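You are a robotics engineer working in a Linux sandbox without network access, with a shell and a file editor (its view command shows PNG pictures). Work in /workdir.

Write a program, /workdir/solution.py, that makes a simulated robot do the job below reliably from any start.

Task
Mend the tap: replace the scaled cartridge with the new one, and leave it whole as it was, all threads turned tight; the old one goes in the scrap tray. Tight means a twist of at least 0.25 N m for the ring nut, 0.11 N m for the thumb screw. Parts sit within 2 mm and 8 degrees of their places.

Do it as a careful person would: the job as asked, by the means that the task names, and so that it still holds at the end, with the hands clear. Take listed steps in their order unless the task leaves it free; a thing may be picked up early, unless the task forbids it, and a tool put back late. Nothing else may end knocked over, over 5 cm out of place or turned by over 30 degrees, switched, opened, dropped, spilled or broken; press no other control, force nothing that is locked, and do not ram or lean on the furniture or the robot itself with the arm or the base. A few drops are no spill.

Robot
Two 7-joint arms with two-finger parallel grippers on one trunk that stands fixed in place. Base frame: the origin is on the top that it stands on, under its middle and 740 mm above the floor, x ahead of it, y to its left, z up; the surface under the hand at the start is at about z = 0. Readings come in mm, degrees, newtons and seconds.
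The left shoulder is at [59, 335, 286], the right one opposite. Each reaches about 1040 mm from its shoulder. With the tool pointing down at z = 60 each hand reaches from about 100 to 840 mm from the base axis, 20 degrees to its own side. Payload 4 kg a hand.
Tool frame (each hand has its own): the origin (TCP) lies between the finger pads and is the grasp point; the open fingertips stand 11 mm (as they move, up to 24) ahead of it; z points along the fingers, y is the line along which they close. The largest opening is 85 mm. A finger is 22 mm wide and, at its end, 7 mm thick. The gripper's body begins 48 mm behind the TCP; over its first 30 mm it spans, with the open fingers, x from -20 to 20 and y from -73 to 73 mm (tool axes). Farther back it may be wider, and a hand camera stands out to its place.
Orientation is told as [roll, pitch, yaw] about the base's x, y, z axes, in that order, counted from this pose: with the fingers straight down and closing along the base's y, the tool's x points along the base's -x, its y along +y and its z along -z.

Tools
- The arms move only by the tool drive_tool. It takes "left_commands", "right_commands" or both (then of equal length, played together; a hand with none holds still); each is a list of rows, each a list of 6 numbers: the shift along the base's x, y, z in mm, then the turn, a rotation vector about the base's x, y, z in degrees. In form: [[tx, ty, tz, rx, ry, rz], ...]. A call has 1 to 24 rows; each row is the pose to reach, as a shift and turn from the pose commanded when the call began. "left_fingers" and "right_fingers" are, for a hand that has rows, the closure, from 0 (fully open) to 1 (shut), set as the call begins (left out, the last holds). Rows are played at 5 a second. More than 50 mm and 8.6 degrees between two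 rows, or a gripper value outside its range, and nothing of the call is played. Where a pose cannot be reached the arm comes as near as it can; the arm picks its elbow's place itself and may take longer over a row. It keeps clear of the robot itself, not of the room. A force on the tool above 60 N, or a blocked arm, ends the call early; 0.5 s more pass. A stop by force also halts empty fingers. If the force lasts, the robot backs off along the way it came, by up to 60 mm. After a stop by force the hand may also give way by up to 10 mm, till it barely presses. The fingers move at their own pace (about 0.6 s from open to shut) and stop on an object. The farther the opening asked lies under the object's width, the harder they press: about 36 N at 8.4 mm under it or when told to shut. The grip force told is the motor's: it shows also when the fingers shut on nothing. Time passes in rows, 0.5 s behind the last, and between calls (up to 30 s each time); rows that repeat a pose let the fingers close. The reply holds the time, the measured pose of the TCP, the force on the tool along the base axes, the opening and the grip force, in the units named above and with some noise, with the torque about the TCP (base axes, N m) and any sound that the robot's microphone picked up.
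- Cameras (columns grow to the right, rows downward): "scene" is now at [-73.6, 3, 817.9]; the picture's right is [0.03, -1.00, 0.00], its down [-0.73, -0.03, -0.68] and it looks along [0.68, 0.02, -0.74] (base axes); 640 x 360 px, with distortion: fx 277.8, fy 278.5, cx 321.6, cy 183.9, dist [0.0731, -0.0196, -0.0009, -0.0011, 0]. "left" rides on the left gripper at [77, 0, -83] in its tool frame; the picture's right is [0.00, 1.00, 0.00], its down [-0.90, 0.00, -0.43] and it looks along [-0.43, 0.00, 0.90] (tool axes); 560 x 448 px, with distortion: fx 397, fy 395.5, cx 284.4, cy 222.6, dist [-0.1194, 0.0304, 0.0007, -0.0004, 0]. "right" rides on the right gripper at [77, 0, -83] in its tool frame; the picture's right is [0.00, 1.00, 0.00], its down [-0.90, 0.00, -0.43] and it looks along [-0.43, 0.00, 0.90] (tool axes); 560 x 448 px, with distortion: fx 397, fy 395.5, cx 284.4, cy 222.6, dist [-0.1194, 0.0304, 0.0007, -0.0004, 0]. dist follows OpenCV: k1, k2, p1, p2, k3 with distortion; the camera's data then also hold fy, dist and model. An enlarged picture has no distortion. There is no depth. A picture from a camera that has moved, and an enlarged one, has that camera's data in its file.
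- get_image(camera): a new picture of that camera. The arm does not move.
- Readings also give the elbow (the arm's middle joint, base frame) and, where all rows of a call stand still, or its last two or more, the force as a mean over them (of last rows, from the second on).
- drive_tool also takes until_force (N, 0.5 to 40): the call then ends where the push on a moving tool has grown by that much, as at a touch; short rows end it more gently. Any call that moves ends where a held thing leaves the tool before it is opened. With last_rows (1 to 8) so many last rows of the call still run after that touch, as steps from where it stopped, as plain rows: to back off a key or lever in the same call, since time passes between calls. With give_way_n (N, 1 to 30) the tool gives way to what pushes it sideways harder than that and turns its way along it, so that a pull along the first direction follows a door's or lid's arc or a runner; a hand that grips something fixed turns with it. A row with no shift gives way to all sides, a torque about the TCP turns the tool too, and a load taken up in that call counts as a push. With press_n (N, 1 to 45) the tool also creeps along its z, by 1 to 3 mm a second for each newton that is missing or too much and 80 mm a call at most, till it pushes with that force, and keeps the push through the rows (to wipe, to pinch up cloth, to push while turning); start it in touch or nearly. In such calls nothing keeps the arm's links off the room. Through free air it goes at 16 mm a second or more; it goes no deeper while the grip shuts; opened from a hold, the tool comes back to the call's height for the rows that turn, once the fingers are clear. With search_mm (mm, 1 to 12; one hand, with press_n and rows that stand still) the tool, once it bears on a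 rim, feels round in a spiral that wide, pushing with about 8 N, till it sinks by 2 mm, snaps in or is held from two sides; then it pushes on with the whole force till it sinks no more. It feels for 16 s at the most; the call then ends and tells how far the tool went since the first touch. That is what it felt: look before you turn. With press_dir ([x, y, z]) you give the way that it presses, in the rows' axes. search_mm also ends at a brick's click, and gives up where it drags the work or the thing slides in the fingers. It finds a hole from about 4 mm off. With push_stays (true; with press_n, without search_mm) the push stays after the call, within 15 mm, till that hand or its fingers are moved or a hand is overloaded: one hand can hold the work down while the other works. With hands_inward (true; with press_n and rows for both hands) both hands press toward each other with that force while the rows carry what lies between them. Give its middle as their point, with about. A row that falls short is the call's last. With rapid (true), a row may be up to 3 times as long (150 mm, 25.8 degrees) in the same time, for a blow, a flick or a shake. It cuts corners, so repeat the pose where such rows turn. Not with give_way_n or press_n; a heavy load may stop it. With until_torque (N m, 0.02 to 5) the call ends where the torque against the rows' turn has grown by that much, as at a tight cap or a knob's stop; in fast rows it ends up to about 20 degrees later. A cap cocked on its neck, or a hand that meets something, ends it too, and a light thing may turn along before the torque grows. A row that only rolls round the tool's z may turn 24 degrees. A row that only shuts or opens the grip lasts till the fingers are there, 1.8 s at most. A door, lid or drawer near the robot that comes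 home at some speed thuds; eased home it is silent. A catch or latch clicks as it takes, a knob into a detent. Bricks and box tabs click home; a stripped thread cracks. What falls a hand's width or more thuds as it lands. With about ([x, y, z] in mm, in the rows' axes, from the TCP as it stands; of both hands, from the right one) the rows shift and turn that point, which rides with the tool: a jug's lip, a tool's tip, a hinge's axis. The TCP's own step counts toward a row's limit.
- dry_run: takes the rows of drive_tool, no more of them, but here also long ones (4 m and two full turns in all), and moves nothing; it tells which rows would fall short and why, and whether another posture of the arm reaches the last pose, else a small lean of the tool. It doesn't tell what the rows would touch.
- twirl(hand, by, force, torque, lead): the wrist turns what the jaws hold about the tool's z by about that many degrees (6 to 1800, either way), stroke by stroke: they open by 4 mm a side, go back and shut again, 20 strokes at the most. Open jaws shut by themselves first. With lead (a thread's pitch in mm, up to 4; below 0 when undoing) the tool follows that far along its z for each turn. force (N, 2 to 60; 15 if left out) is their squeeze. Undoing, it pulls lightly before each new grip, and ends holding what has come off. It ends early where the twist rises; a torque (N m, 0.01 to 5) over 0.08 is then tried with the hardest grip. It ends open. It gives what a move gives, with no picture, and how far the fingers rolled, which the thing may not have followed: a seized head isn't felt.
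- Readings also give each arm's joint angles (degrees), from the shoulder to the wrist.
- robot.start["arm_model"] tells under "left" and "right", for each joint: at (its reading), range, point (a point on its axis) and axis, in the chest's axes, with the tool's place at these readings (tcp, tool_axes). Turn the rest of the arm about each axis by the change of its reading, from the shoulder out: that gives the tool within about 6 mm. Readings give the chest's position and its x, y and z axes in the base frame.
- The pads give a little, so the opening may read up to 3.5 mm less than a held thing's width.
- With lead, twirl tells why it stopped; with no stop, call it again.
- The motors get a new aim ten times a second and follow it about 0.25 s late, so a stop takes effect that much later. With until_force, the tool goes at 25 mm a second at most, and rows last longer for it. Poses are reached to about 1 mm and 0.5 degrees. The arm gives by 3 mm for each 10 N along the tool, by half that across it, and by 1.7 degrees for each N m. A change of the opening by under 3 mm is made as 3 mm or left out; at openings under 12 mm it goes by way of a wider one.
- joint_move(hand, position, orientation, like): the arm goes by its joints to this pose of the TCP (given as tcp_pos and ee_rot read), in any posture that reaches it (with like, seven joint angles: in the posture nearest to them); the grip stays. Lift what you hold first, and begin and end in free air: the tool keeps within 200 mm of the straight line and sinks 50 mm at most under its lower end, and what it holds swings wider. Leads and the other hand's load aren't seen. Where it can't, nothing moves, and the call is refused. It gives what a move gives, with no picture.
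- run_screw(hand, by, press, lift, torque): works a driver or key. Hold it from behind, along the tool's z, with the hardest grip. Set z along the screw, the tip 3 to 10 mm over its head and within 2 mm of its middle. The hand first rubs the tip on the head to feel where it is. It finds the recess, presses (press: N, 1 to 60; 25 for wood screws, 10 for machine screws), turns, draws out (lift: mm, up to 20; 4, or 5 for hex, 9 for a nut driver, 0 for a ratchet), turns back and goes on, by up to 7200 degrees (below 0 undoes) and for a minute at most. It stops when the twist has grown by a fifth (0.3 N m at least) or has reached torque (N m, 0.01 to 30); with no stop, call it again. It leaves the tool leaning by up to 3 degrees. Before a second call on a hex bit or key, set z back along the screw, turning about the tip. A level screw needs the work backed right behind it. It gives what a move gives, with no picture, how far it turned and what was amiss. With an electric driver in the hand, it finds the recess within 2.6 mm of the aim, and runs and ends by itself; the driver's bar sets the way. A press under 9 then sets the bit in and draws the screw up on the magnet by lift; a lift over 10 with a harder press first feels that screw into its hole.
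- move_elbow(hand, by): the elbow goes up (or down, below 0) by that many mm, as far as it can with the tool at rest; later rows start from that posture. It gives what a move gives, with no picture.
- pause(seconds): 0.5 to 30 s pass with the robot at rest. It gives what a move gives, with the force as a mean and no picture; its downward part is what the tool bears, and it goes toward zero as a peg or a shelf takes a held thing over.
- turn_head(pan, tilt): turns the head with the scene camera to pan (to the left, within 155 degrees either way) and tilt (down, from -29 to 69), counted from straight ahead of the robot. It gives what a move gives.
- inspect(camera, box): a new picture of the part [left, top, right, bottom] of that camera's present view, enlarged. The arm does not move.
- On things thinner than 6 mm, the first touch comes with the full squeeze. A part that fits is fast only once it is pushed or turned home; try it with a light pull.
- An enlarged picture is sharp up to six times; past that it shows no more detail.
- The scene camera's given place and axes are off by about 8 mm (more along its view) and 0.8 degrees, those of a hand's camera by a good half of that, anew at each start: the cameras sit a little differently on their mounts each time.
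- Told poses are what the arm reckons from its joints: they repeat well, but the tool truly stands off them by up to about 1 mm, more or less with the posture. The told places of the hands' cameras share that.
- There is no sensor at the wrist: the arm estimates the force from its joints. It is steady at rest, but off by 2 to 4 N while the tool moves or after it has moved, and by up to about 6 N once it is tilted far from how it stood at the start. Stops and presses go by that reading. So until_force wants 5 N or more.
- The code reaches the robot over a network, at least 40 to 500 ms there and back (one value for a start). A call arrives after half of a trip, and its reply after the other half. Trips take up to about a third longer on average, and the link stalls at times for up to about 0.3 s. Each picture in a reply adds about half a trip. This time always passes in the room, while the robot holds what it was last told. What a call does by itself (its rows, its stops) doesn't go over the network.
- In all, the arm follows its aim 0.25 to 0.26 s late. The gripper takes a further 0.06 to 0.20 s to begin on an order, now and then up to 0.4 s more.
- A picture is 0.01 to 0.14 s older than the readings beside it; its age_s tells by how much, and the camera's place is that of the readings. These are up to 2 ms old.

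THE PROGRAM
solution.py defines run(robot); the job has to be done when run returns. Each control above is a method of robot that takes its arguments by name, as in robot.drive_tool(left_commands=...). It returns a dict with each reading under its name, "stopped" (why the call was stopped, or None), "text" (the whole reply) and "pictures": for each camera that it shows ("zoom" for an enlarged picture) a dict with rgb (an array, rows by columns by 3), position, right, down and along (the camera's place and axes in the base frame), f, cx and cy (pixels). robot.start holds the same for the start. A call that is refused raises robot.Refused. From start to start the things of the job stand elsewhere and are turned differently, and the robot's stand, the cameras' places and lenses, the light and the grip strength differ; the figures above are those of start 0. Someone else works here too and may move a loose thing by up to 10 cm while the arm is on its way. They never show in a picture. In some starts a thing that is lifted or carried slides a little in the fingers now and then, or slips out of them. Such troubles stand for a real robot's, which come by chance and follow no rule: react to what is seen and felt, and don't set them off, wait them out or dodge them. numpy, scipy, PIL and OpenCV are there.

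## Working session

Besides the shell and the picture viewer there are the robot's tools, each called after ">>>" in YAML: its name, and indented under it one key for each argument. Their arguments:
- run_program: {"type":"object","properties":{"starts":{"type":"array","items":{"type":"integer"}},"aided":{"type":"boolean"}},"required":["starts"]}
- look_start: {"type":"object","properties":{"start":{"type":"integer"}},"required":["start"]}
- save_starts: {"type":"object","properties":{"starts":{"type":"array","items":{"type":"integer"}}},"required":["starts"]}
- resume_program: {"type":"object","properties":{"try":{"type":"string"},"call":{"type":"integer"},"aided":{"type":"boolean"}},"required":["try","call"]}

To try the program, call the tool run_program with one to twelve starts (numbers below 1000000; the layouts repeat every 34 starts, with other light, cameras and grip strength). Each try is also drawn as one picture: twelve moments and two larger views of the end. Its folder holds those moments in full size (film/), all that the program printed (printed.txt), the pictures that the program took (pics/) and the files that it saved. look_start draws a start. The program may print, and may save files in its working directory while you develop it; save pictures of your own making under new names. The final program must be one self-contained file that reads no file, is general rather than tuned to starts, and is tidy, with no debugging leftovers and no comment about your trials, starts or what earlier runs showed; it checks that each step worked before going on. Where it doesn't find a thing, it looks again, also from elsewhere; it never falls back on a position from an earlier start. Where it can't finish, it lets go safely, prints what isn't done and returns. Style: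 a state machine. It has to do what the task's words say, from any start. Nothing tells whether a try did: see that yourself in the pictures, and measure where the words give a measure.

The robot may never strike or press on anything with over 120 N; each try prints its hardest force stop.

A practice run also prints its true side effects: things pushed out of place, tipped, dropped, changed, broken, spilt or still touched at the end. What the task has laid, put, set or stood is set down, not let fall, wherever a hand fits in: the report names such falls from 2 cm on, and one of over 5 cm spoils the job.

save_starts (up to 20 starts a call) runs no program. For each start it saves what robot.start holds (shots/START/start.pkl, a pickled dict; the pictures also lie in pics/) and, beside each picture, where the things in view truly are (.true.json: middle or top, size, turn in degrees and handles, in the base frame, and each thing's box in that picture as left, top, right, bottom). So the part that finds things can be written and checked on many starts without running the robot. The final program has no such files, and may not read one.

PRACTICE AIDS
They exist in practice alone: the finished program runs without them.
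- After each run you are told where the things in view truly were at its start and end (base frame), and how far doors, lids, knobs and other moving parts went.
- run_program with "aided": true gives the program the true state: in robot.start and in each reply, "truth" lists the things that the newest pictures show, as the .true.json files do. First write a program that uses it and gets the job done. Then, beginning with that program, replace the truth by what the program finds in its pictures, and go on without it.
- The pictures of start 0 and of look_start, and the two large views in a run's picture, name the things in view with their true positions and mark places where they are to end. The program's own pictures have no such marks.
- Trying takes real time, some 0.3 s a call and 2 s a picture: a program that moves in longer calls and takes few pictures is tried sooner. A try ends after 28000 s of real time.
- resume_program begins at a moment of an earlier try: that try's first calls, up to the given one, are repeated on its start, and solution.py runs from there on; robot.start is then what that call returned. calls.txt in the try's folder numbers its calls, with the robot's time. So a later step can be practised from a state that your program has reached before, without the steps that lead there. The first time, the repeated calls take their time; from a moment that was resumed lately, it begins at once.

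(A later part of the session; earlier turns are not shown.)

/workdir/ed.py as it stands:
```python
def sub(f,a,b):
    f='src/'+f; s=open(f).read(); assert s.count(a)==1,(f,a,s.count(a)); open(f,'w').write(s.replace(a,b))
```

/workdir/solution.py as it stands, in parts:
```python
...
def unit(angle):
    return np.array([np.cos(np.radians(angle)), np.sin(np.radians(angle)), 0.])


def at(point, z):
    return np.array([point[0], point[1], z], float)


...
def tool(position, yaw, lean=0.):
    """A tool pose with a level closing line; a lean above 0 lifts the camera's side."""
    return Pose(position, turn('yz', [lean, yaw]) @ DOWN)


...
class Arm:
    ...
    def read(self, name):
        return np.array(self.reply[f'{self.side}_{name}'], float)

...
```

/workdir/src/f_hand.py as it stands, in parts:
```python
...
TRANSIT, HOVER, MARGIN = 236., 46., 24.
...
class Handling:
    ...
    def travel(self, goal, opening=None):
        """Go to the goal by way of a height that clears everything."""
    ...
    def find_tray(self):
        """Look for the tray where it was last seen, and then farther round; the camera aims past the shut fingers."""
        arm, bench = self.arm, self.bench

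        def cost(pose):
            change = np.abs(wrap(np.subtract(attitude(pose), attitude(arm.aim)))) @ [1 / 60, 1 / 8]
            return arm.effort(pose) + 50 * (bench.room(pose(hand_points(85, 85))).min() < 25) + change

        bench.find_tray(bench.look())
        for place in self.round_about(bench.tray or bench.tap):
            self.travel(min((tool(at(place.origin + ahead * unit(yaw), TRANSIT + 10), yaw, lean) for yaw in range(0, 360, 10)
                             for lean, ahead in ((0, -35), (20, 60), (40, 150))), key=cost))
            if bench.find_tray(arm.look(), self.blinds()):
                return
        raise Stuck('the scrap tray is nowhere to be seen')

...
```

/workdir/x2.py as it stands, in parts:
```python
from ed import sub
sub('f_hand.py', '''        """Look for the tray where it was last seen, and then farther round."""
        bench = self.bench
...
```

```bash
cd /workdir && cat src/e_bench.py src/d_arm.py
```

```text
# ---------------------------------------------------------------- the bench

CELL, CLUTTER_TOP = 4., 28.
TRUNK = (-200, 130, -130, 130, 0, 700)
LEAFLET = (-150, 0, -300, 300, 0, 300)
TAP_BOXES = [(-55, 55, -85, 85, 0, BLOCK_TOP), (-25, 25, -25, 25, 0, 160), (0, 114, -14, 14, 0, 95)]


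def box_distance(points, box):
    beyond = np.maximum(np.subtract(box[::2], points), points - box[1::2])
    return np.linalg.norm(np.clip(beyond, 0, None), axis=-1) + np.minimum(beyond.max(-1), 0)


def surroundings(pose, box, margin):
    """A screen that fills a box and the margin round it."""
    return lambda points: box_distance(pose.local(points), box) < margin


class Bench:
    """Where the things stand and how much room they leave."""

    def __init__(self, robot):
        self.robot = robot
        self.mount = np.zeros(6)
        self.tap = self.tray = self.leaflet = None
        self.parts = {}
        self.cells = level_grid(np.array([500., 0., 0.]), 760, CELL)
        self.bare = np.zeros(self.cells.shape[:2], bool)
        self.clearing = self.back = None
        self.body = [TRUNK]

    def view(self, reply):
        view = View(reply['pictures']['scene'], mount=self.mount)
        view.balance(level_grid(np.array([380., 0., 0.]), 300, 10))
        return view

    def look(self):
        return self.view(self.robot.get_image(camera='scene'))

    def find_tap(self, view):
        """Note the tap's place, if the picture shows it."""
        grid = level_grid(np.array([480., 0., BLOCK_TOP]), 480, CELL)
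        middle, wood = densest(is_wood(view.colours(grid)), grid, 130)
        pose, merit = search(view, TAP, [Pose(at(middle, 0), turn('z', yaw)) for yaw in range(0, 360, 5)], 36, 3)
        if wood > .3 and merit > .17:
            self.tap = pose
        return self.tap is not None

    def correct(self, view, tap):
        """Take the tap's true pose, and turn the scene camera so that it sees the tap there."""
        seen, true = (pose(BLOCK_TOP * UP) - view.position for pose in (self.tap, tap))
        self.mount[3:] += np.degrees(np.cross(seen, true) / (seen @ true))
        self.tap = tap
        view.remount(self.mount)

    def find_tray(self, view, screens=()):
        """Note the tray's place, if the picture shows it."""
        grid = level_grid(at(self.tap.origin, TRAY_RIM), 500, CELL)
        middle, red = densest(is_red(view.colours(grid)), grid, 100)
        if red < .3:
            return False
        inner = level_grid(UP * TRAY_RIM, 1, .25).reshape(-1, 3) * [58, 43, 1]
        poses = [Pose(at(middle, self.tap.z), turn('z', yaw)) for yaw in range(0, 180, 5)]
        pose, merit = search(view, TRAY, poses, 42, 3, screens,
                             lambda pose, shifts: is_red(view.colours(pose(inner) + shifts)).mean(1) ** 2)
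        if merit > .1:
            self.tray = pose
        return merit > .1

    def in_tray(self, view, part):
        """Whether the picture shows the part's colour with the tray's all round it."""
        grid = level_grid(self.tray(20 * UP), 70, 2)
        middle, share = densest(part.colour(view.colours(grid)) & ~is_red(view.colours(grid)), grid, 24)
        return share > .5 and is_red(view.colours(middle + circle(32, 0)[:, :3])).mean() > .4

    def shown_bare(self, view):
        return cv2.medianBlur(is_bench(view.colours(self.cells)).astype(np.uint8), 3) > 0

    def remap(self, bare):
        """Note how far the bare bench reaches round each cell, and behind the tap, where a wall may stand."""
        self.bare = bare
        self.clearing = CELL * cv2.distanceTransform(bare.astype(np.uint8), cv2.DIST_L2, 5)
        self.back = self.tap.local(self.cells[self.clearing > 20])[:, 0].min(initial=-200) - 20

    def block(self, point, radius):
        self.remap(self.bare & (apart(self.cells, point) > radius))

    def still_bare(self, view, point, radius, screens):
        """Whether the picture shows nothing within the radius of the point; what it does show goes on the map."""
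        taken = (apart(self.cells, point) < radius) & ~self.shown_bare(view)
        taken[taken] = ~view.hidden(self.cells[taken], screens)
        taken = cv2.erode(taken.astype(np.uint8), np.ones((4, 4), np.uint8)) > 0
        self.remap(self.bare & ~taken)
        return not taken.any()

    def ground(self, points):
        """The points, set down on the bench, on the tap's block or in the tray."""
        on_block = np.all(np.abs(self.tap.local(points)[..., :2]) < [55, 85], -1)
        z = self.tap.z + BLOCK_TOP * on_block + TRAY_FLOOR * (self.into_tray(points) > 0)
        return np.concatenate([points[..., :2], z[..., None]], -1)

    def may_lie(self, part, pose):
        """Whether the part can lie there: not within another thing, nor off the bench."""
        middle = pose(part.middle)
        return self.distance(middle, part) > 0 and self.free(level_grid(middle, 100, 20)).max() > 20

    def into_tray(self, points):
        """How far inside the tray's walls the points are."""
        return np.min([62, 47] - np.abs(self.tray.local(points)[..., :2]), -1) if self.tray else 0 * points[..., 0]

    def strays(self, view, part, screens):
        """The spots where the picture shows the part's colour on what was bare bench, block or tray."""
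        cells = self.ground(self.cells)
        colours = view.colours(cells)
        grounds = [self.into_tray(cells) > 0, cells[..., 2] > self.tap.z, self.clearing > CELL]
        odd = part.colour(colours) & ~np.select(grounds, [is_red(colours), is_wood(colours), is_bench(colours)], True)
        near = [surroundings(pose, box, 2) for pose, box in self.solids(part)]
        odd[odd] = ~view.hidden(cells[odd] + 2 * UP, [*screens, *near])
        odd = cv2.morphologyEx(odd.astype(np.uint8), cv2.MORPH_OPEN, np.ones((2, 2), np.uint8))
        count, labels = cv2.connectedComponents(cv2.dilate(odd, np.ones((3, 3), np.uint8)))
        blobs = [cells[(labels == label) & (odd > 0)] for label in range(1, count)]
        spots = [blob.mean(0) for blob in blobs if 6 <= len(blob) < 500]
        return [self.ground(spot + (view.position - spot) * 15 / view.position[2]) for spot in spots]

    def survey(self, view):
        """Add the bench that the picture shows bare to the map, and fit the leaflet's foot behind the tap."""
        self.remap(self.bare | self.shown_bare(view))
        strip = level_grid(np.zeros(3), 1, .05) * [20, 180, 0]

        def step(foot):
            return np.mean((self.free(foot(strip)) > 0) * np.where(strip[..., 0] > 0, 1, -1.5))

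        feet = [self.tap @ Pose([-behind, 0, 0], turn('z', yaw))
                for behind in range(132, 300, 4) for yaw in range(-20, 21, 2)]
        foot = max(feet, key=step)
        self.leaflet = Pose(foot.origin, foot.axes @ turn('y', -25))

    def free(self, points):
        """How far the bare bench reaches round the points."""
        index = np.clip(np.rint((points - self.cells[0, 0]) / CELL).astype(int), 0, len(self.cells) - 1)
        return self.clearing[index[..., 0], index[..., 1]]

    def inland(self, points):
        """How far the points lie from the edge of the bench, as far as it has been seen."""
        outline = cv2.convexHull(self.cells[self.clearing > 20][:, :2].astype(np.float32))
        return np.array([cv2.pointPolygonTest(outline, (float(x), float(y)), True) for x, y, _ in points])

    def screens(self, but=None):
        """What may hide a part."""
        others = [part.shape.screen(pose) for part, pose in self.parts.items() if part is not but]
        return [OPEN_TAP.screen(self.tap), *others]

    def solids(self, but):
        solids = [(self.tap, box) for box in TAP_BOXES] + [(self.leaflet, LEAFLET)]
        solids += [(self.tap, (-2000, self.back, -2000, 2000, 0, 2000))]
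        solids += [(Pose(np.zeros(3)), box) for box in self.body]
        return solids + [(pose, part.shape.bounds) for part, pose in self.parts.items() if part is not but]

    def distance(self, points, but):
        return np.min([box_distance(pose.local(points), box) for pose, box in self.solids(but)], 0)

    def room(self, points, but=None):
        """The distance from each point to the nearest thing, or to whatever may lie where the bench is not bare."""
        level = np.maximum(self.free(points), self.into_tray(points))
        return np.minimum(np.hypot(level, np.clip(points[..., 2] - CLUTTER_TOP, 0, None)), self.distance(points, but))
# ---------------------------------------------------------------- the arm

UPPER_ARM, FOREARM, WRIST = 420., 314., 310.
LET_SLIP = 'left the tool'
CAMERA = Pose([77, 0, -83], turn('zy', [90, -25.47]))


def fingertip(opening):
    """How far the fingertips stand ahead of the TCP."""
    return np.interp(opening, [0, 25, 40, 55, 70, 85], [23.9, 24, 22.8, 20.1, 16.3, 11])


def pad_point(width):
    """The point of the tool's axis at which the pads take a thing of that width."""
    return (fingertip(width) - 6) * UP


def hand_points(opening, width):
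    """Points on the hand's outside, in the tool's frame, as it closes from an opening to a width."""
    inner, tip = opening / 2, fingertip(width)
    slices = [(tip, 11, inner, inner + 7), (tip - 18, 11, inner, inner + 9), (tip - 38, 14, inner, inner + 22),
              (-34, 19, inner, min(73, inner + 40)), (-50, 20, 0, 72), (-78, 20, 0, 73)]
    points = [(x, side * y, z) for z, depth, near, far in slices
              for x in (-depth, 0, depth) for y in np.linspace(near, far, 3) for side in (-1, 1)]
    points += [at(46 * unit(angle), z) for z in (-85, -125, -170, -220, -270, -320) for angle in range(0, 360, 30)]
    points += [(x, y, z) for x in (55, 80, 105) for y in (-45, 0, 45) for z in (-68, -110)]
    return np.array(points, float)


class Arm:
    """One arm with its fingers and camera; keeps track of the pose that was last commanded."""

    def __init__(self, robot, side):
        self.robot, self.side, self.reply = robot, side, robot.start
        self.sign = 1 if side == 'left' else -1
        joints = robot.start['arm_model'][side]['point']
        self.shoulder = at(joints[0], joints[1][2]) + robot.start['chest position']
        self.aim, self.holding, self.snapped = self.pose, False, False
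        self.mount, self.gains = np.zeros(6), np.ones(3)
        self.first_view = self.view(robot.start['pictures'][side])

    def read(self, name):
        return np.array(self.reply[f'{self.side}_{name}'], float)

    @property
    def pose(self):
        return Pose(self.read('tcp_pos'), turn('xyz', self.read('ee_rot')) @ DOWN)

    @property
    def opening(self):
        return float(self.read('grip_width'))

    def grips(self, width):
        return abs(self.opening - width) < 3 and self.read('grasp_force') > 5

    def extension(self, pose):
        """The way from the shoulder to the wrist."""
        return pose(-WRIST * UP) - self.shoulder

    def easy_yaw(self, point):
        """The tool's yaw at a point that leaves the last joint in the middle of its range."""
        return heading(point - self.shoulder) - 180

    def twist(self, pose):
        return wrap(attitude(pose)[0] - heading(self.extension(pose)) + 180)

    def stretch(self, pose):
        """The distance from the shoulder to the wrist, and the wrist's bend with the elbow up."""
        way = self.extension(pose)
        length = np.linalg.norm(way)
        corner = np.arccos(np.clip((FOREARM ** 2 + length ** 2 - UPPER_ARM ** 2) / (2 * FOREARM * length), -1, 1))
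        slope = np.arcsin(way[2] / length) - corner
        forearm = np.cos(slope) * unit(heading(way)) + np.sin(slope) * UP
        return length, np.degrees(np.arccos(np.clip(forearm @ pose.axes[:, 2], -1, 1)))

    def effort(self, pose):
        """Small for an easy pose; over 20 for one that is at the arm's limits or beyond."""
        (length, bend), twist, level = self.stretch(pose), abs(self.twist(pose)), apart(self.extension(pose), 0)
        beyond = np.clip([length - 715, 265 - length, 200 - level, bend - 108, twist - 155], 0, None)
        return 4 * beyond.sum() + (twist / 80) ** 2 + abs(attitude(pose)[1]) / 10

    def eased(self, pose):
        """The pose with as much of its lean as the arm can keep there."""
        yaw, lean = attitude(pose)
        return min((tool(pose.origin, yaw, lean * share) for share in np.linspace(1, 0, 7)),
                   key=lambda pose: max(12, self.effort(pose)))

    def within_reach(self, pose):
        """The pose, shifted level toward the shoulder or away from it as far as the arm's joints demand."""
        outward = unit(heading(self.extension(pose)))
        while np.any(np.greater(self.stretch(pose), (718, 113))) and apart(self.extension(pose), 0) > 300:
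            pose = pose.shifted(-outward)
        while self.stretch(pose)[0] < 255:
            pose = pose.shifted(outward)
        return pose

    def call(self, name, **arguments):
        self.reply = getattr(self.robot, name)(hand=self.side, **arguments)
        self.aim = self.pose
        return self.reply

    def drive(self, poses, opening=None, **options):
        """Play the poses as rows; tells why the call was stopped, if it was."""
        turns = [Rotation.from_matrix(pose.axes @ self.aim.axes.T).as_rotvec(degrees=True) for pose in poses]
        options[f'{self.side}_commands'] = [[*map(float, pose.origin - self.aim.origin), *map(float, spin)]
                                            for pose, spin in zip(poses, turns)]
        if opening is not None:
            options[f'{self.side}_fingers'] = float(np.clip(1 - opening / 85, 0, 1))
        self.reply = self.robot.drive_tool(**options)
        stop = self.reply['stopped'] or ('out of reach' if 'out of reach' in self.reply['text'] else '')
        self.snapped |= 'snap' in self.reply['text'].partition('heard')[2]
        force = self.read('wrist_force')
        loaded = np.linalg.norm(force) > 6
        if stop or 'press_n' in options:
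            self.aim = self.pose.shifted(-.3 * force[2] * UP * loaded)
        elif loaded:
            self.aim = poses[-1]
        else:
            # The commanded pose is never told, so unloaded readings keep the reckoning from drifting.
            lag = Rotation.from_matrix(self.pose.axes @ poses[-1].axes.T).as_rotvec(degrees=True)
            self.aim = poses[-1].nudged(.3 * np.r_[self.pose.origin - poses[-1].origin, lag])
        if LET_SLIP in stop and self.holding:
            raise Dropped
        return stop

    def move(self, goal, step=40., opening=None, **options):
        """Go straight to the goal, turning the way that keeps the last joint in range."""
        start = self.aim
        (yaw, lean), (last_yaw, last_lean) = attitude(start), attitude(goal)
        swing = wrap(last_yaw - yaw)
        if abs(swing) > 25:
            joint = -self.sign * self.read('joint angles')[6]
            twist = joint + wrap(self.twist(start) - joint)
            swing = self.twist(goal) - twist + wrap(heading(self.extension(goal)) - heading(self.extension(start)))
        way, tip, wide = goal.origin - start.origin, last_lean - lean, abs(swing) > 100
        fewest = int(max(np.linalg.norm(way) / step, np.hypot(swing, tip) / 7.5)) + 1
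        for count in range(fewest, 3 * fewest + 2):
            poses = [self.within_reach(tool(start.origin + way * share, yaw + swing * share, lean + tip * share))
                     for share in np.minimum(np.arange(1, count + 2) / count, 1)]
            if np.linalg.norm(np.diff([pose.origin for pose in (start, *poses)], axis=0), axis=1).max() < 48:
                break
        for rows in np.array_split(poses, -(-len(poses) // (11 if wide else 24))):
            stop = self.drive(rows, opening, **options)
            opening = None
            if stop:
                return self.move(goal, step, **options) if LET_SLIP in stop else stop
            if wide:
                self.raise_elbow()
        return ''

    def go(self, goal, step=40., opening=None):
        """A move through free air, to the goal or as near as the arm reaches."""
        goal = self.within_reach(goal)
        stop = self.move(goal, step, opening)
        if stop == 'out of reach' and np.linalg.norm(self.pose.origin - goal.origin) > 4:
            self.untangle()
            self.move(Pose(at(goal.origin, self.aim.z), goal.axes))
            stop = self.move(goal, step)
        if stop and np.linalg.norm(self.pose.origin - goal.origin) > 4:
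            raise (OutOfReach if stop == 'out of reach' else Stuck)(f'the arm did not get through ({stop})')

    def raise_elbow(self):
        """Turning the tool swings the elbow aside; bring it back over the line from shoulder to wrist."""
        if abs(self.read('joint angles')[2]) > 100:
            self.untangle()
        aside = np.inf
        for _ in range(4):
            across = unit(heading(self.extension(self.pose)) + 90)
            before, aside = aside, abs((self.read('elbow') - self.shoulder) @ across)
            if aside < 50 or aside > before - 5:
                return
            with suppress(self.robot.Refused):
                self.call('move_elbow', by=200)

    def untangle(self):
        """Rise, and go by the joints to the posture with the elbow up."""
        start = self.aim
        way = float(np.clip(heading(self.extension(start)), -45, 45))
        self.move(Pose(at(start.origin, 340), start.axes))
        easy = at(self.shoulder + 430 * unit(way), 340)
        with suppress(self.robot.Refused):
            self.call('joint_move', position=easy.tolist(), orientation=[0, 0, wrap(way - 180)],
                      like=[-self.sign * way, 20, 0, 100, 0, 60, 0])
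        self.move(Pose(at(start.origin, 340), start.axes))

    def grip(self, opening):
        self.drive([self.aim] * 4, opening)

    def roll(self, position, swing, opening, sink=0.):
        """Set the fingers, then turn the upright tool about its own axis."""
        yaw, count = attitude(self.aim)[0], int(abs(swing) / 23.5) + 1
        sunk = [tool(position - sink * UP, yaw + swing * row / count) for row in range(count + 1)]
        return self.drive([tool(position, yaw)] * 4 + sunk, opening)

    def lower(self, goal, over, step=2., force=6.):
        """Go down till something is touched, at most a little past the goal; tells how high over it that was."""
        height = np.inf
        for _ in range(4):
            stop = self.move(goal.shifted(-over * UP), step, until_force=force)
            height, before = self.pose.z - goal.z, height
            if not stop or height < 2 or before - height < 1.5:
                break
        return height

    def press(self, force, rows=6, **options):
        """Push straight down."""
        return self.drive([self.aim] * rows, press_n=force, press_dir=[0, 0, -1], **options)

    def view(self, picture):
        """The picture with its camera, placed by the tool's reading."""
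        axes = np.array([picture[name] for name in ('right', 'down', 'along')]).T @ CAMERA.axes.T
        hand = Pose(self.read('tcp_pos'), axes)
        return View(dict(picture, position=hand(CAMERA.origin)), hand, self.mount, self.gains)

    def look(self):
        return self.view(self.robot.get_image(camera=self.side)['pictures'][self.side])

    def zoom(self, centre, half):
        """An enlarged picture of so many mm round a point."""
        box = self.first_view.box(self.first_view.hand(self.pose.local(centre)), half)
        return self.view(self.robot.inspect(camera=self.side, box=box)['pictures']['zoom'])

    def screen(self):
        """Tells which points lie in the fingers."""
        pose, inner, tip = self.pose, self.opening / 2, fingertip(self.opening)

        def fills(points):
            x, y, z = np.moveaxis(pose.local(points), -1, 0)
            back, outward = np.clip(tip - 25 - z, 0, None), np.abs(y) - inner
            return (z < tip + 1) & (np.abs(x) < 12.5 + back / 4) & (outward > -.3) & (outward < 13 + 2 * back)
        return fills
```

```bash
cd /workdir && python3 - <<'E'
from ed import sub
sub('f_hand.py', """            self.travel(min((tool(at(place.origin + ahead * unit(yaw), TRANSIT + 10), yaw, lean) for yaw in range(0, 360, 10)
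                             for lean, ahead in ((0, -35), (20, 60), (40, 150))), key=cost))
""", """            lookouts = [tool(at(place.origin + ahead * unit(yaw), TRANSIT + 10), yaw, lean)
                        for yaw in range(0, 360, 10) for lean, ahead in ((0, -35), (20, 60), (40, 150))]
            self.travel(min(lookouts, key=cost))
""")
E
awk 'length>120 {print FILENAME": "FNR": "length}' src/*.py; cp -r src src_067; ./build.sh dbg.py && python3 -c "import ast;ast.parse(open('solution.py').read())" && wc -l solution.py; cat dbg.py
```

```text
1890 solution.py
# ---- development logging
import pickle as _pk, time as _tm
import builtins as _bi
def print(*a,**k):
    with open('log.txt','a') as f: _bi.print(*a,**k,file=f)
    if str(a[0]).startswith(('Stopped','The ','Not done')): _bi.print(*a)
class _D: detours=[]; calls=0; n=0; state=''; job=None; truth={}
def _r(v,k=1): return np.round(np.array(v,float),k).tolist()
def _p(p): return f'{_r(p.origin)} y{p.yaw:.1f} t{p.tilt:.1f}' if p else None
_NAMES={'handle':'mixer handle'}
def _tr(name):
    t=_D.truth.get(_NAMES.get(name,name))
    if not t: return None
    c=np.array(t['centre'],float)
    if name in('handle','mixer handle') and t['tilt']<90: c=c-33.5*unit(t['yaw']-90)
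    return f"{_r(c)} y{t['yaw']} t{t['tilt']}"
class _Spy:
    def __init__(s,robot): s._r=robot
    def __getattr__(s,k):
        a=getattr(s._r,k)
        if k in('start','Refused') or not callable(a): return a
        def f(**kw):
            o=a(**kw); j=_D.job; arm=j.arm; _D.calls+=1
            if 'truth' in o: _D.truth={t['name']:t for t in o['truth']}
            if o.get('pictures'):
                _D.truth={t['name']:t for t in o.get('truth',[])}; _D.n+=1
                if arm and DUMP:
                    pic=list(o['pictures'].values())[0]; pp=lambda p:p and (p.origin,p.axes)
                    _pk.dump(dict(pic=pic,cam=kw.get('camera'),kind=k,truth=_D.truth,hand=pp(arm.pose),width=arm.opening,mount=arm.mount.copy(),gains=arm.gains,tap=pp(j.bench.tap),state=_D.state,held=pp(j.held),part=j.part and j.part.name,parts={p.name:pp(q) for p,q in j.bench.parts.items() if p}),open(f'd{_D.n:03d}.pkl','wb'))
            t=o.get('text',''); st=o.get('stopped') or ''
            if arm and k!='move_elbow' and f'{arm.side}_tcp_pos' in o and (st or 'heard' in t or 'out of reach' in t or 'press_n' in kw or VERBOSE):
                g=lambda n:o[f'{arm.side}_{n}']
                print(f"      [{o['clock']:.0f}] {k[:5]} {kw.get('press_n','')} p{g('tcp_pos')} r{g('ee_rot')} F{g('wrist_force')} w{g('grip_width')}",st.replace('the force on the tool ','')[:60],('heard'+t.split('heard')[1][:14]) if 'heard' in t else '','OUT OF REACH' if 'out of reach' in t else '')
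            if WATCH and 'truth' in o: print('          ',*(f"{n}:{_tr(n)}" for n in WATCH))
            return o
        return f
def _wrap(cls,name,after):
    old=getattr(cls,name)
    def new(s,*a,**k):
        o=old(s,*a,**k); after(s,o,*a,**k); return o
    setattr(cls,name,new)
_adv=Job.advance
def _advance(s,state):
    _D.state=label(state); a=s.arm
    if a and DUMP: open(f'st{_D.calls:03d}.pkl','wb').write(_freeze(s,state))
    print(f"== {_D.state} c{_D.calls}", f"t{a.reply['clock']:.0f} j{_r(a.read('joint angles'),0)}" if a else '')
    step=s.step; o=_adv(s,state)
    if s.step!=step+1: _D.detours.append(f'{_D.state}>{o[0]}')
    return o
Job.advance=_advance
_last={}
_ref=refine
def refine(*a,**k):
    o=_ref(*a,**k); _last.setdefault('s',[]).append(round(float(o[1]),2)); return o
_pm=pin_marks
def pin_marks(*a):
    o=_pm(*a); print('    marks',round(float(o),2)); return o
_lo=locate
def locate(view,part,guess,half,screens):
    o=_lo(view,part,guess,half,screens)
    if half>60: print('    locate',part.name,_p(o[0]),round(o[1],2))
    return o
def _sh(): return _last.pop('s',None)
_wrap(Handling,'sight',lambda s,o,part,*a,**k:print('    sight',_p(o),_sh(),'true',_tr(part.name)))
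_wrap(Handling,'identify',lambda s,o,part,spot,half:print('    identify',_r(spot,0),_p(o),_sh(),'true',_tr(part.name)))
_wrap(Bench,'strays',lambda s,o,*a:print('    strays',[_r(x,0) for x in o]))
_wrap(Handling,'measure',lambda s,o:print('    held',_r(s.held.origin,2),_r(Rotation.from_matrix(s.held.axes).as_euler('zyx',degrees=True)),'=>',_p(s.arm.pose@s.held),_sh(),'true',_tr(s.part.name)))
_wrap(Handling,'close_on',lambda s,o,*a:print('    close',o,s.arm.opening,s.arm.read('grasp_force'),_r(attitude(s.arm.pose)),o and (_r(s.held.origin,2),_r(Rotation.from_matrix(s.held.axes).as_euler('zyx',degrees=True)))))
_wrap(Handling,'feel',lambda s,o,*a:print('    feel',a[0].name,a[1:],round(o,2)))
_wrap(Job,'calibrate',lambda s,o:print('    cal',_p(s.bench.tap),_r(s.arm.mount,2),_sh(),'gains',_r(s.arm.gains,2),'tray',_p(s.bench.tray),'new',_p(s.bench.parts.get(NEW))))
_wrap(Job,'find_stem',lambda s,o:print('    stem',_p(s.stem),_sh(),'true',_tr('new cartridge')))
_wrap(Bench,'find_tray',lambda s,o,*a:print('    tray',o,_p(s.tray),'true',_D.truth.get('scrap',{}).get('top')))
_wrap(Bench,'still_bare',lambda s,o,*a:o or print('    NOT BARE',_r(a[1])))
_wrap(Bench,'in_tray',lambda s,o,*a:print('    in tray',o,_tr('scaled cartridge')))
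_wrap(Arm,'untangle',lambda s,o:print('    UNTANGLE',_r(s.read('joint angles'),0)))
_wrap(Arm,'roll',lambda s,o,*a,**k:_D.state=='tighten the thumb screw' and _D.truth.get('mixer handle') and print('     h',_D.truth['mixer handle']['yaw'],_D.truth['mixer handle']['tilt'],end=''))
import io as _io, zlib as _zl, base64 as _b64
def _named(): return {k:v for k,v in globals().items() if isinstance(v,(Part,Thread,Shape)) or k in('Pose','View','Arm','Bench')}
def _freeze(job,state):
    ids={id(v):k for k,v in _named().items()}; ids[id(job.robot)]='robot'
    class K(_pk.Pickler):
        def persistent_id(s,o): return ids.get(id(o))
        def reducer_override(s,o):
            if type(o) in(Pose,View,Arm,Bench):
                d=dict(o.__dict__)
                if type(o) is View: d.update(slopes={},rgb=None,picture={k:v for k,v in o.picture.items() if k!='rgb'})
                if type(o) is Arm: d['reply']=None
                if type(o) is Bench: d['cells']=d['clearing']=None
                return (object.__new__,(type(o),),d)
            return NotImplemented
    f=_io.BytesIO(); K(f).dump((dict(job.__dict__),state,_D.calls,_D.n)); return _zl.compress(f.getvalue())
def _thaw(job,data):
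    names=dict(_named(),robot=job.robot)
    class K(_pk.Unpickler):
        def persistent_load(s,k): return names[k]
    d,state,_D.calls,_D.n=K(_io.BytesIO(_zl.decompress(data))).load(); job.__dict__.update(d)
    b=job.bench; b.__dict__.setdefault('body',[TRUNK,(0,410,-job.arm.sign*335-110,-job.arm.sign*335+110,300,900)]); b.cells=Bench(None).cells; b.remap(b.bare); job.arm.reply=job.robot.start
    return state
VERBOSE=False; WATCH=(); DUMP=True; RESUME=None; EXPERIMENT=None
def run(robot):
    _D.job=j=Job(_Spy(robot))
    if RESUME:
        first=[_thaw(j,_b64.b64decode(RESUME))]; adv=Job.advance
        if f'{j.arm.side}_tcp_pos' not in j.arm.reply: j.arm.reply=j.robot.pause(seconds=.5)
        Job.advance=lambda s,state:adv(s,first.pop() if first else state)
    EXPERIMENT(j) if EXPERIMENT else j.run()
    _bi.print('detours:',_D.detours)
    if 'truth' in robot.start:
        j.robot.pause(seconds=1); j.arm.look(); t=dict(_D.truth); j.bench.look(); _D.truth={**t,**_D.truth}
        print('END',{k:_tr(k) for k,v in _D.truth.items() if 'centre' in v and 'yaw' in v and 'tilt' in v and 'leaf' not in k})
```

>>> run_program:
  starts: [40,46,55,54,61,64,63,67,94,24,25,28]
  aided: true

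```text
start 40: the program ran to its end; ended at 844 s after 342 calls; force stops 0; side effects: none; picture: runs/068_start40/film.png
truly, at the start (base frame, mm): new cartridge middle [422.0, 114.0, 36.0], turned 79.0 degrees; mixer handle middle [500.0, -3.0, 162.0], turned 0.0 degrees; dome cover middle [500.0, 30.0, 131.0], turned 0.0 degrees; thumb screw middle [500.0, 30.0, 169.0], turned 0.0 degrees; scrap top [790.0, 0.0, 4.0], turned 0.0 degrees; cartridge holder middle [285.0, 0.0, 9.0], turned 0.0 degrees
truly, at the end (base frame, mm): new cartridge middle [500.0, 31.0, 128.0], turned 0.0 degrees; mixer handle middle [500.0, -3.0, 162.0], turned -1.0 degrees; dome cover middle [500.0, 30.0, 131.0], turned -4.0 degrees; thumb screw middle [500.0, 30.0, 169.0], turned 43.0 degrees; scaled cartridge middle [787.0, -8.0, 39.0], turned -20.0 degrees; scrap top [790.0, 0.0, 4.0], turned 0.0 degrees; tap leaflet middle [574.0, 305.0, 133.0], turned 6.0 degrees; cartridge holder middle [285.0, 0.0, 9.0], turned 0.0 degrees; scrap tray middle [790.0, 0.0, 15.0], turned 0.0 degrees
The tap is mended.
detours: []

start 46: the program ran to its end; ended at 872 s after 359 calls; force stops 0; side effects: none; picture: runs/068_start46/film.png
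truly, at the start (base frame, mm): new cartridge middle [225.0, -174.0, 36.0], turned -175.0 degrees; mixer handle middle [500.0, -3.0, 162.0], turned 0.0 degrees; dome cover middle [500.0, 30.0, 131.0], turned 0.0 degrees; thumb screw middle [500.0, 30.0, 169.0], turned 0.0 degrees; scrap top [790.0, 0.0, 4.0], turned 0.0 degrees; tap leaflet middle [423.0, 288.0, 133.0], turned 6.0 degrees; cartridge holder middle [285.0, 0.0, 9.0], turned 0.0 degrees
truly, at the end (base frame, mm): new cartridge middle [500.0, 30.0, 128.0], turned 179.0 degrees; mixer handle middle [499.0, -4.0, 162.0], turned -1.0 degrees; dome cover middle [500.0, 30.0, 131.0], turned 0.0 degrees; thumb screw middle [500.0, 30.0, 169.0], turned 62.0 degrees; scaled cartridge middle [786.0, -6.0, 39.0], turned -20.0 degrees; scrap top [790.0, 0.0, 4.0], turned 0.0 degrees; tap leaflet middle [423.0, 288.0, 133.0], turned 6.0 degrees; cartridge holder middle [285.0, 0.0, 9.0], turned 0.0 degrees; scrap tray middle [790.0, 0.0, 15.0], turned 0.0 degrees
The tap is mended.
detours: ['fetch the dome cover>fetch']

start 55: the program ran to its end; ended at 909 s after 349 calls; force stops 0; side effects: none; picture: runs/068_start55/film.png
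truly, at the start (base frame, mm): new cartridge middle [274.0, 129.0, 36.0], turned 67.0 degrees; mixer handle middle [500.0, -3.0, 162.0], turned 0.0 degrees; dome cover middle [500.0, 30.0, 131.0], turned 0.0 degrees; thumb screw middle [500.0, 30.0, 169.0], turned 0.0 degrees; scrap top [790.0, 0.0, 4.0], turned 0.0 degrees; tap leaflet middle [390.0, 310.0, 133.0], turned -6.0 degrees; cartridge holder middle [285.0, 0.0, 9.0], turned 0.0 degrees
truly, at the end (base frame, mm): new cartridge middle [500.0, 30.0, 128.0], turned 0.0 degrees; mixer handle middle [500.0, -3.0, 162.0], turned 0.0 degrees; dome cover middle [500.0, 30.0, 131.0], turned 0.0 degrees; thumb screw middle [500.0, 30.0, 169.0], turned 42.0 degrees; scaled cartridge middle [770.0, 7.0, 39.0], turned -11.0 degrees; scrap top [790.0, 0.0, 4.0], turned 0.0 degrees; cartridge holder middle [285.0, 0.0, 9.0], turned 0.0 degrees; tap leaflet middle [390.0, 310.0, 133.0], turned -6.0 degrees; scrap tray middle [790.0, 0.0, 15.0], turned 0.0 degrees
The tap is mended.
detours: []

start 54: the program ran to its end; ended at 796 s after 348 calls; force stops 0; side effects: none; picture: runs/068_start54/film.png
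truly, at the start (base frame, mm): new cartridge middle [442.0, 457.0, 36.0], turned -17.0 degrees; mixer handle middle [347.0, 250.0, 162.0], turned -90.0 degrees; dome cover middle [380.0, 250.0, 131.0], turned -90.0 degrees; thumb screw middle [380.0, 250.0, 169.0], turned -90.0 degrees; scrap top [350.0, -40.0, 4.0], turned -90.0 degrees; scrap tray middle [350.0, -40.0, 15.0], turned -90.0 degrees; cartridge holder middle [350.0, 465.0, 9.0], turned -90.0 degrees; tap leaflet middle [620.0, 359.0, 133.0], turned -86.0 degrees
truly, at the end (base frame, mm): mixer handle middle [347.0, 250.0, 162.0], turned -90.0 degrees; dome cover middle [380.0, 250.0, 131.0], turned -90.0 degrees; thumb screw middle [380.0, 250.0, 169.0], turned -103.0 degrees; scaled cartridge middle [359.0, -44.0, 39.0], turned -134.0 degrees; scrap top [350.0, -40.0, 4.0], turned -90.0 degrees; tap leaflet middle [620.0, 359.0, 133.0], turned -86.0 degrees; cartridge holder middle [350.0, 465.0, 9.0], turned -90.0 degrees; scrap tray middle [350.0, -40.0, 15.0], turned -90.0 degrees
The tap is mended.
detours: []

start 61: the program ran to its end; ended at 824 s after 352 calls; force stops 0; side effects: none; picture: runs/068_start61/film.png
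truly, at the start (base frame, mm): new cartridge middle [242.0, 250.0, 36.0], turned -176.0 degrees; mixer handle middle [347.0, 250.0, 162.0], turned -90.0 degrees; dome cover middle [380.0, 250.0, 131.0], turned -90.0 degrees; thumb screw middle [380.0, 250.0, 169.0], turned -90.0 degrees; scrap top [350.0, -40.0, 4.0], turned -90.0 degrees; cartridge holder middle [350.0, 465.0, 9.0], turned -90.0 degrees; scrap tray middle [350.0, -40.0, 15.0], turned -90.0 degrees; tap leaflet middle [687.0, 166.0, 133.0], turned -93.0 degrees
truly, at the end (base frame, mm): mixer handle middle [346.0, 250.0, 162.0], turned -90.0 degrees; dome cover middle [380.0, 250.0, 131.0], turned -90.0 degrees; thumb screw middle [380.0, 250.0, 169.0], turned -30.0 degrees; scaled cartridge middle [351.0, -38.0, 40.0], turned -130.0 degrees; scrap top [350.0, -40.0, 4.0], turned -90.0 degrees; cartridge holder middle [350.0, 465.0, 9.0], turned -90.0 degrees; tap leaflet middle [687.0, 166.0, 133.0], turned -93.0 degrees; scrap tray middle [350.0, -40.0, 15.0], turned -90.0 degrees
The tap is mended.
detours: []

start 64: the program ran to its end; ended at 847 s after 344 calls; force stops 0; side effects: none; picture: runs/068_start64/film.png
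truly, at the start (base frame, mm): new cartridge middle [467.0, 318.0, 36.0], turned -10.0 degrees; mixer handle middle [347.0, 250.0, 162.0], turned -90.0 degrees; dome cover middle [380.0, 250.0, 131.0], turned -90.0 degrees; thumb screw middle [380.0, 250.0, 169.0], turned -90.0 degrees; scrap top [350.0, -40.0, 4.0], turned -90.0 degrees; scrap tray middle [350.0, -40.0, 15.0], turned -90.0 degrees; tap leaflet middle [671.0, 224.0, 133.0], turned -82.0 degrees; cartridge holder middle [350.0, 465.0, 9.0], turned -90.0 degrees
truly, at the end (base frame, mm): mixer handle middle [347.0, 251.0, 162.0], turned -91.0 degrees; dome cover middle [380.0, 250.0, 131.0], turned -90.0 degrees; thumb screw middle [380.0, 250.0, 169.0], turned -36.0 degrees; scaled cartridge middle [349.0, -38.0, 40.0], turned -130.0 degrees; scrap top [350.0, -40.0, 4.0], turned -90.0 degrees; cartridge holder middle [350.0, 465.0, 9.0], turned -90.0 degrees; tap leaflet middle [671.0, 224.0, 133.0], turned -82.0 degrees; scrap tray middle [350.0, -40.0, 15.0], turned -90.0 degrees
The tap is mended.
detours: []

start 63: the program ran to its end; ended at 1292 s after 650 calls; force stops 0; side effects: none; picture: runs/068_start63/film.png
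truly, at the start (base frame, mm): new cartridge middle [395.0, -118.0, 36.0], turned -2.0 degrees; mixer handle middle [347.0, -250.0, 162.0], turned -90.0 degrees; dome cover middle [380.0, -250.0, 131.0], turned -90.0 degrees; thumb screw middle [380.0, -250.0, 169.0], turned -90.0 degrees; scrap top [350.0, -540.0, 4.0], turned -90.0 degrees; scrap tray middle [350.0, -540.0, 15.0], turned -90.0 degrees; cartridge holder middle [350.0, -35.0, 9.0], turned -90.0 degrees; tap leaflet middle [632.0, -250.0, 133.0], turned -95.0 degrees
truly, at the end (base frame, mm): new cartridge middle [381.0, -250.0, 128.0], turned -90.0 degrees; mixer handle middle [347.0, -249.0, 162.0], turned -90.0 degrees; dome cover middle [380.0, -250.0, 131.0], turned -89.0 degrees; thumb screw middle [380.0, -250.0, 169.0], turned -47.0 degrees; scaled cartridge middle [426.0, -412.0, 35.0], turned 149.0 degrees; scrap top [350.0, -540.0, 4.0], turned -90.0 degrees; tap leaflet middle [632.0, -250.0, 133.0], turned -95.0 degrees; cartridge holder middle [350.0, -35.0, 9.0], turned -90.0 degrees; scrap tray middle [350.0, -540.0, 15.0], turned -90.0 degrees
Stopped: 12 attempts to scrap the scaled cartridge failed.
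Not done: scrap the scaled cartridge
detours: ['scrap the scaled cartridge>fetch', 'fetch the scaled cartridge>scrap', 'scrap the scaled cartridge>fetch', 'fetch the scaled cartridge>scrap', 'scrap the scaled cartridge>fetch', 'fetch the scaled cartridge>scrap', 'scrap the scaled cartridge>fetch', 'fetch the scaled cartridge>scrap', 'scrap the scaled cartridge>fetch', 'fetch the scaled cartridge>scrap', 'scrap the scaled cartridge>fetch', 'fetch the scaled cartridge>scrap', 'scrap the scaled cartridge>fetch', 'fetch the scaled cartridge>scrap', 'scrap the scaled cartridge>fetch', 'fetch the scaled cartridge>scrap', 'scrap the scaled cartridge>fetch', 'fetch the scaled cartridge>scrap', 'scrap the scaled cartridge>fetch', 'fetch the scaled cartridge>scrap', 'scrap the scaled cartridge>fetch', 'fetch the scaled cartridge>scrap', 'scrap the scaled cartridge>fetch', 'fetch the scaled cartridge>scrap']

start 67: the program ran to its end; ended at 836 s after 366 calls; force stops 0; side effects: none; picture: runs/068_start67/film.png
truly, at the start (base frame, mm): new cartridge middle [206.0, -81.0, 36.0], turned -75.0 degrees; mixer handle middle [347.0, -250.0, 162.0], turned -90.0 degrees; dome cover middle [380.0, -250.0, 131.0], turned -90.0 degrees; thumb screw middle [380.0, -250.0, 169.0], turned -90.0 degrees; scrap top [350.0, -540.0, 4.0], turned -90.0 degrees; cartridge holder middle [350.0, -35.0, 9.0], turned -90.0 degrees; scrap tray middle [350.0, -540.0, 15.0], turned -90.0 degrees
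truly, at the end (base frame, mm): mixer handle middle [347.0, -250.0, 162.0], turned -90.0 degrees; dome cover middle [380.0, -250.0, 131.0], turned 91.0 degrees; thumb screw middle [380.0, -250.0, 169.0], turned -84.0 degrees; scaled cartridge middle [355.0, -539.0, 40.0], turned -141.0 degrees; scrap top [350.0, -540.0, 4.0], turned -90.0 degrees; tap leaflet middle [623.0, -199.0, 133.0], turned -90.0 degrees; cartridge holder middle [350.0, -35.0, 9.0], turned -90.0 degrees; scrap tray middle [350.0, -540.0, 15.0], turned -90.0 degrees
The tap is mended.
detours: ['put on the dome cover>recover', 'recover the dome cover>fetch', 'fetch the dome cover>put_on']

start 94: the program ran to its end; ended at 900 s after 347 calls; force stops 0; side effects: none; picture: runs/068_start94/film.png
truly, at the start (base frame, mm): new cartridge middle [274.0, -213.0, 36.0], turned 90.0 degrees; mixer handle middle [347.0, -250.0, 162.0], turned -90.0 degrees; dome cover middle [380.0, -250.0, 131.0], turned -90.0 degrees; thumb screw middle [380.0, -250.0, 169.0], turned -90.0 degrees; scrap top [350.0, -540.0, 4.0], turned -90.0 degrees; tap leaflet middle [626.0, -156.0, 133.0], turned -80.0 degrees; cartridge holder middle [350.0, -35.0, 9.0], turned -90.0 degrees; scrap tray middle [350.0, -540.0, 15.0], turned -90.0 degrees
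truly, at the end (base frame, mm): mixer handle middle [347.0, -250.0, 162.0], turned -89.0 degrees; dome cover middle [380.0, -250.0, 131.0], turned -91.0 degrees; thumb screw middle [380.0, -250.0, 169.0], turned -97.0 degrees; scaled cartridge middle [354.0, -539.0, 40.0], turned -140.0 degrees; scrap top [350.0, -540.0, 4.0], turned -90.0 degrees; tap leaflet middle [626.0, -156.0, 133.0], turned -80.0 degrees; cartridge holder middle [350.0, -35.0, 9.0], turned -90.0 degrees; scrap tray middle [350.0, -540.0, 15.0], turned -90.0 degrees
The tap is mended.
detours: []

start 24: the program ran to its end; ended at 871 s after 347 calls; force stops 0; side effects: none; picture: runs/068_start24/film.png
truly, at the start (base frame, mm): new cartridge middle [338.0, -148.0, 36.0], turned -144.0 degrees; mixer handle middle [600.0, -3.0, 162.0], turned 0.0 degrees; dome cover middle [600.0, 30.0, 131.0], turned 0.0 degrees; thumb screw middle [600.0, 30.0, 169.0], turned 0.0 degrees; scrap top [890.0, 0.0, 4.0], turned 0.0 degrees; cartridge holder middle [385.0, 0.0, 9.0], turned 0.0 degrees
truly, at the end (base frame, mm): new cartridge middle [601.0, 30.0, 128.0], turned 180.0 degrees; mixer handle middle [600.0, -3.0, 162.0], turned -1.0 degrees; dome cover middle [600.0, 30.0, 131.0], turned -1.0 degrees; thumb screw middle [600.0, 30.0, 169.0], turned 39.0 degrees; scaled cartridge middle [890.0, 9.0, 39.0], turned -20.0 degrees; scrap top [890.0, 0.0, 4.0], turned 0.0 degrees; cartridge holder middle [385.0, 0.0, 9.0], turned 0.0 degrees; tap leaflet middle [689.0, 323.0, 133.0], turned -7.0 degrees; scrap tray middle [890.0, 0.0, 15.0], turned 0.0 degrees
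The tap is mended.
detours: []

start 25: the program ran to its end; ended at 867 s after 345 calls; force stops 0; side effects: none; picture: runs/068_start25/film.png
truly, at the start (base frame, mm): new cartridge middle [526.0, -65.0, 36.0], turned 138.0 degrees; mixer handle middle [600.0, -3.0, 162.0], turned 0.0 degrees; dome cover middle [600.0, 30.0, 131.0], turned 0.0 degrees; thumb screw middle [600.0, 30.0, 169.0], turned 0.0 degrees; scrap top [890.0, 0.0, 4.0], turned 0.0 degrees; cartridge holder middle [385.0, 0.0, 9.0], turned 0.0 degrees; tap leaflet middle [669.0, 323.0, 133.0], turned -10.0 degrees
truly, at the end (base frame, mm): new cartridge middle [600.0, 30.0, 128.0], turned 180.0 degrees; mixer handle middle [600.0, -3.0, 162.0], turned 0.0 degrees; dome cover middle [600.0, 30.0, 131.0], turned -1.0 degrees; thumb screw middle [600.0, 30.0, 169.0], turned 57.0 degrees; scaled cartridge middle [888.0, 1.0, 40.0], turned -10.0 degrees; scrap top [890.0, 0.0, 4.0], turned 0.0 degrees; cartridge holder middle [385.0, 0.0, 9.0], turned 0.0 degrees; tap leaflet middle [669.0, 323.0, 133.0], turned -10.0 degrees; scrap tray middle [890.0, 0.0, 15.0], turned 0.0 degrees
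The tap is mended.
detours: []

start 28: the program ran to its end; ended at 1369 s after 659 calls; force stops 0; side effects: mt screw on the floor; picture: runs/068_start28/film.png
truly, at the start (base frame, mm): new cartridge middle [490.0, 2.0, 36.0], turned 13.0 degrees; mixer handle middle [600.0, -3.0, 162.0], turned 0.0 degrees; dome cover middle [600.0, 30.0, 131.0], turned 0.0 degrees; thumb screw middle [600.0, 30.0, 169.0], turned 0.0 degrees; scrap top [890.0, 0.0, 4.0], turned 0.0 degrees; tap leaflet middle [506.0, 272.0, 133.0], turned 2.0 degrees; cartridge holder middle [385.0, 0.0, 9.0], turned 0.0 degrees
truly, at the end (base frame, mm): 
Stopped: the thumb screw is nowhere to be seen.
Not done: tighten the thumb screw; check
detours: ['put on the new cartridge>recover', 'recover the new cartridge>fetch', 'fetch the new cartridge>stand_up', 'stand up the new cartridge>park', 'park the new cartridge>put_on', 'put on the new cartridge>fetch', 'fetch the new cartridge>put_on', 'put on the handle>recover', 'recover the handle>fetch', 'fetch the handle>put_on', 'tighten the thumb screw>fetch']
```

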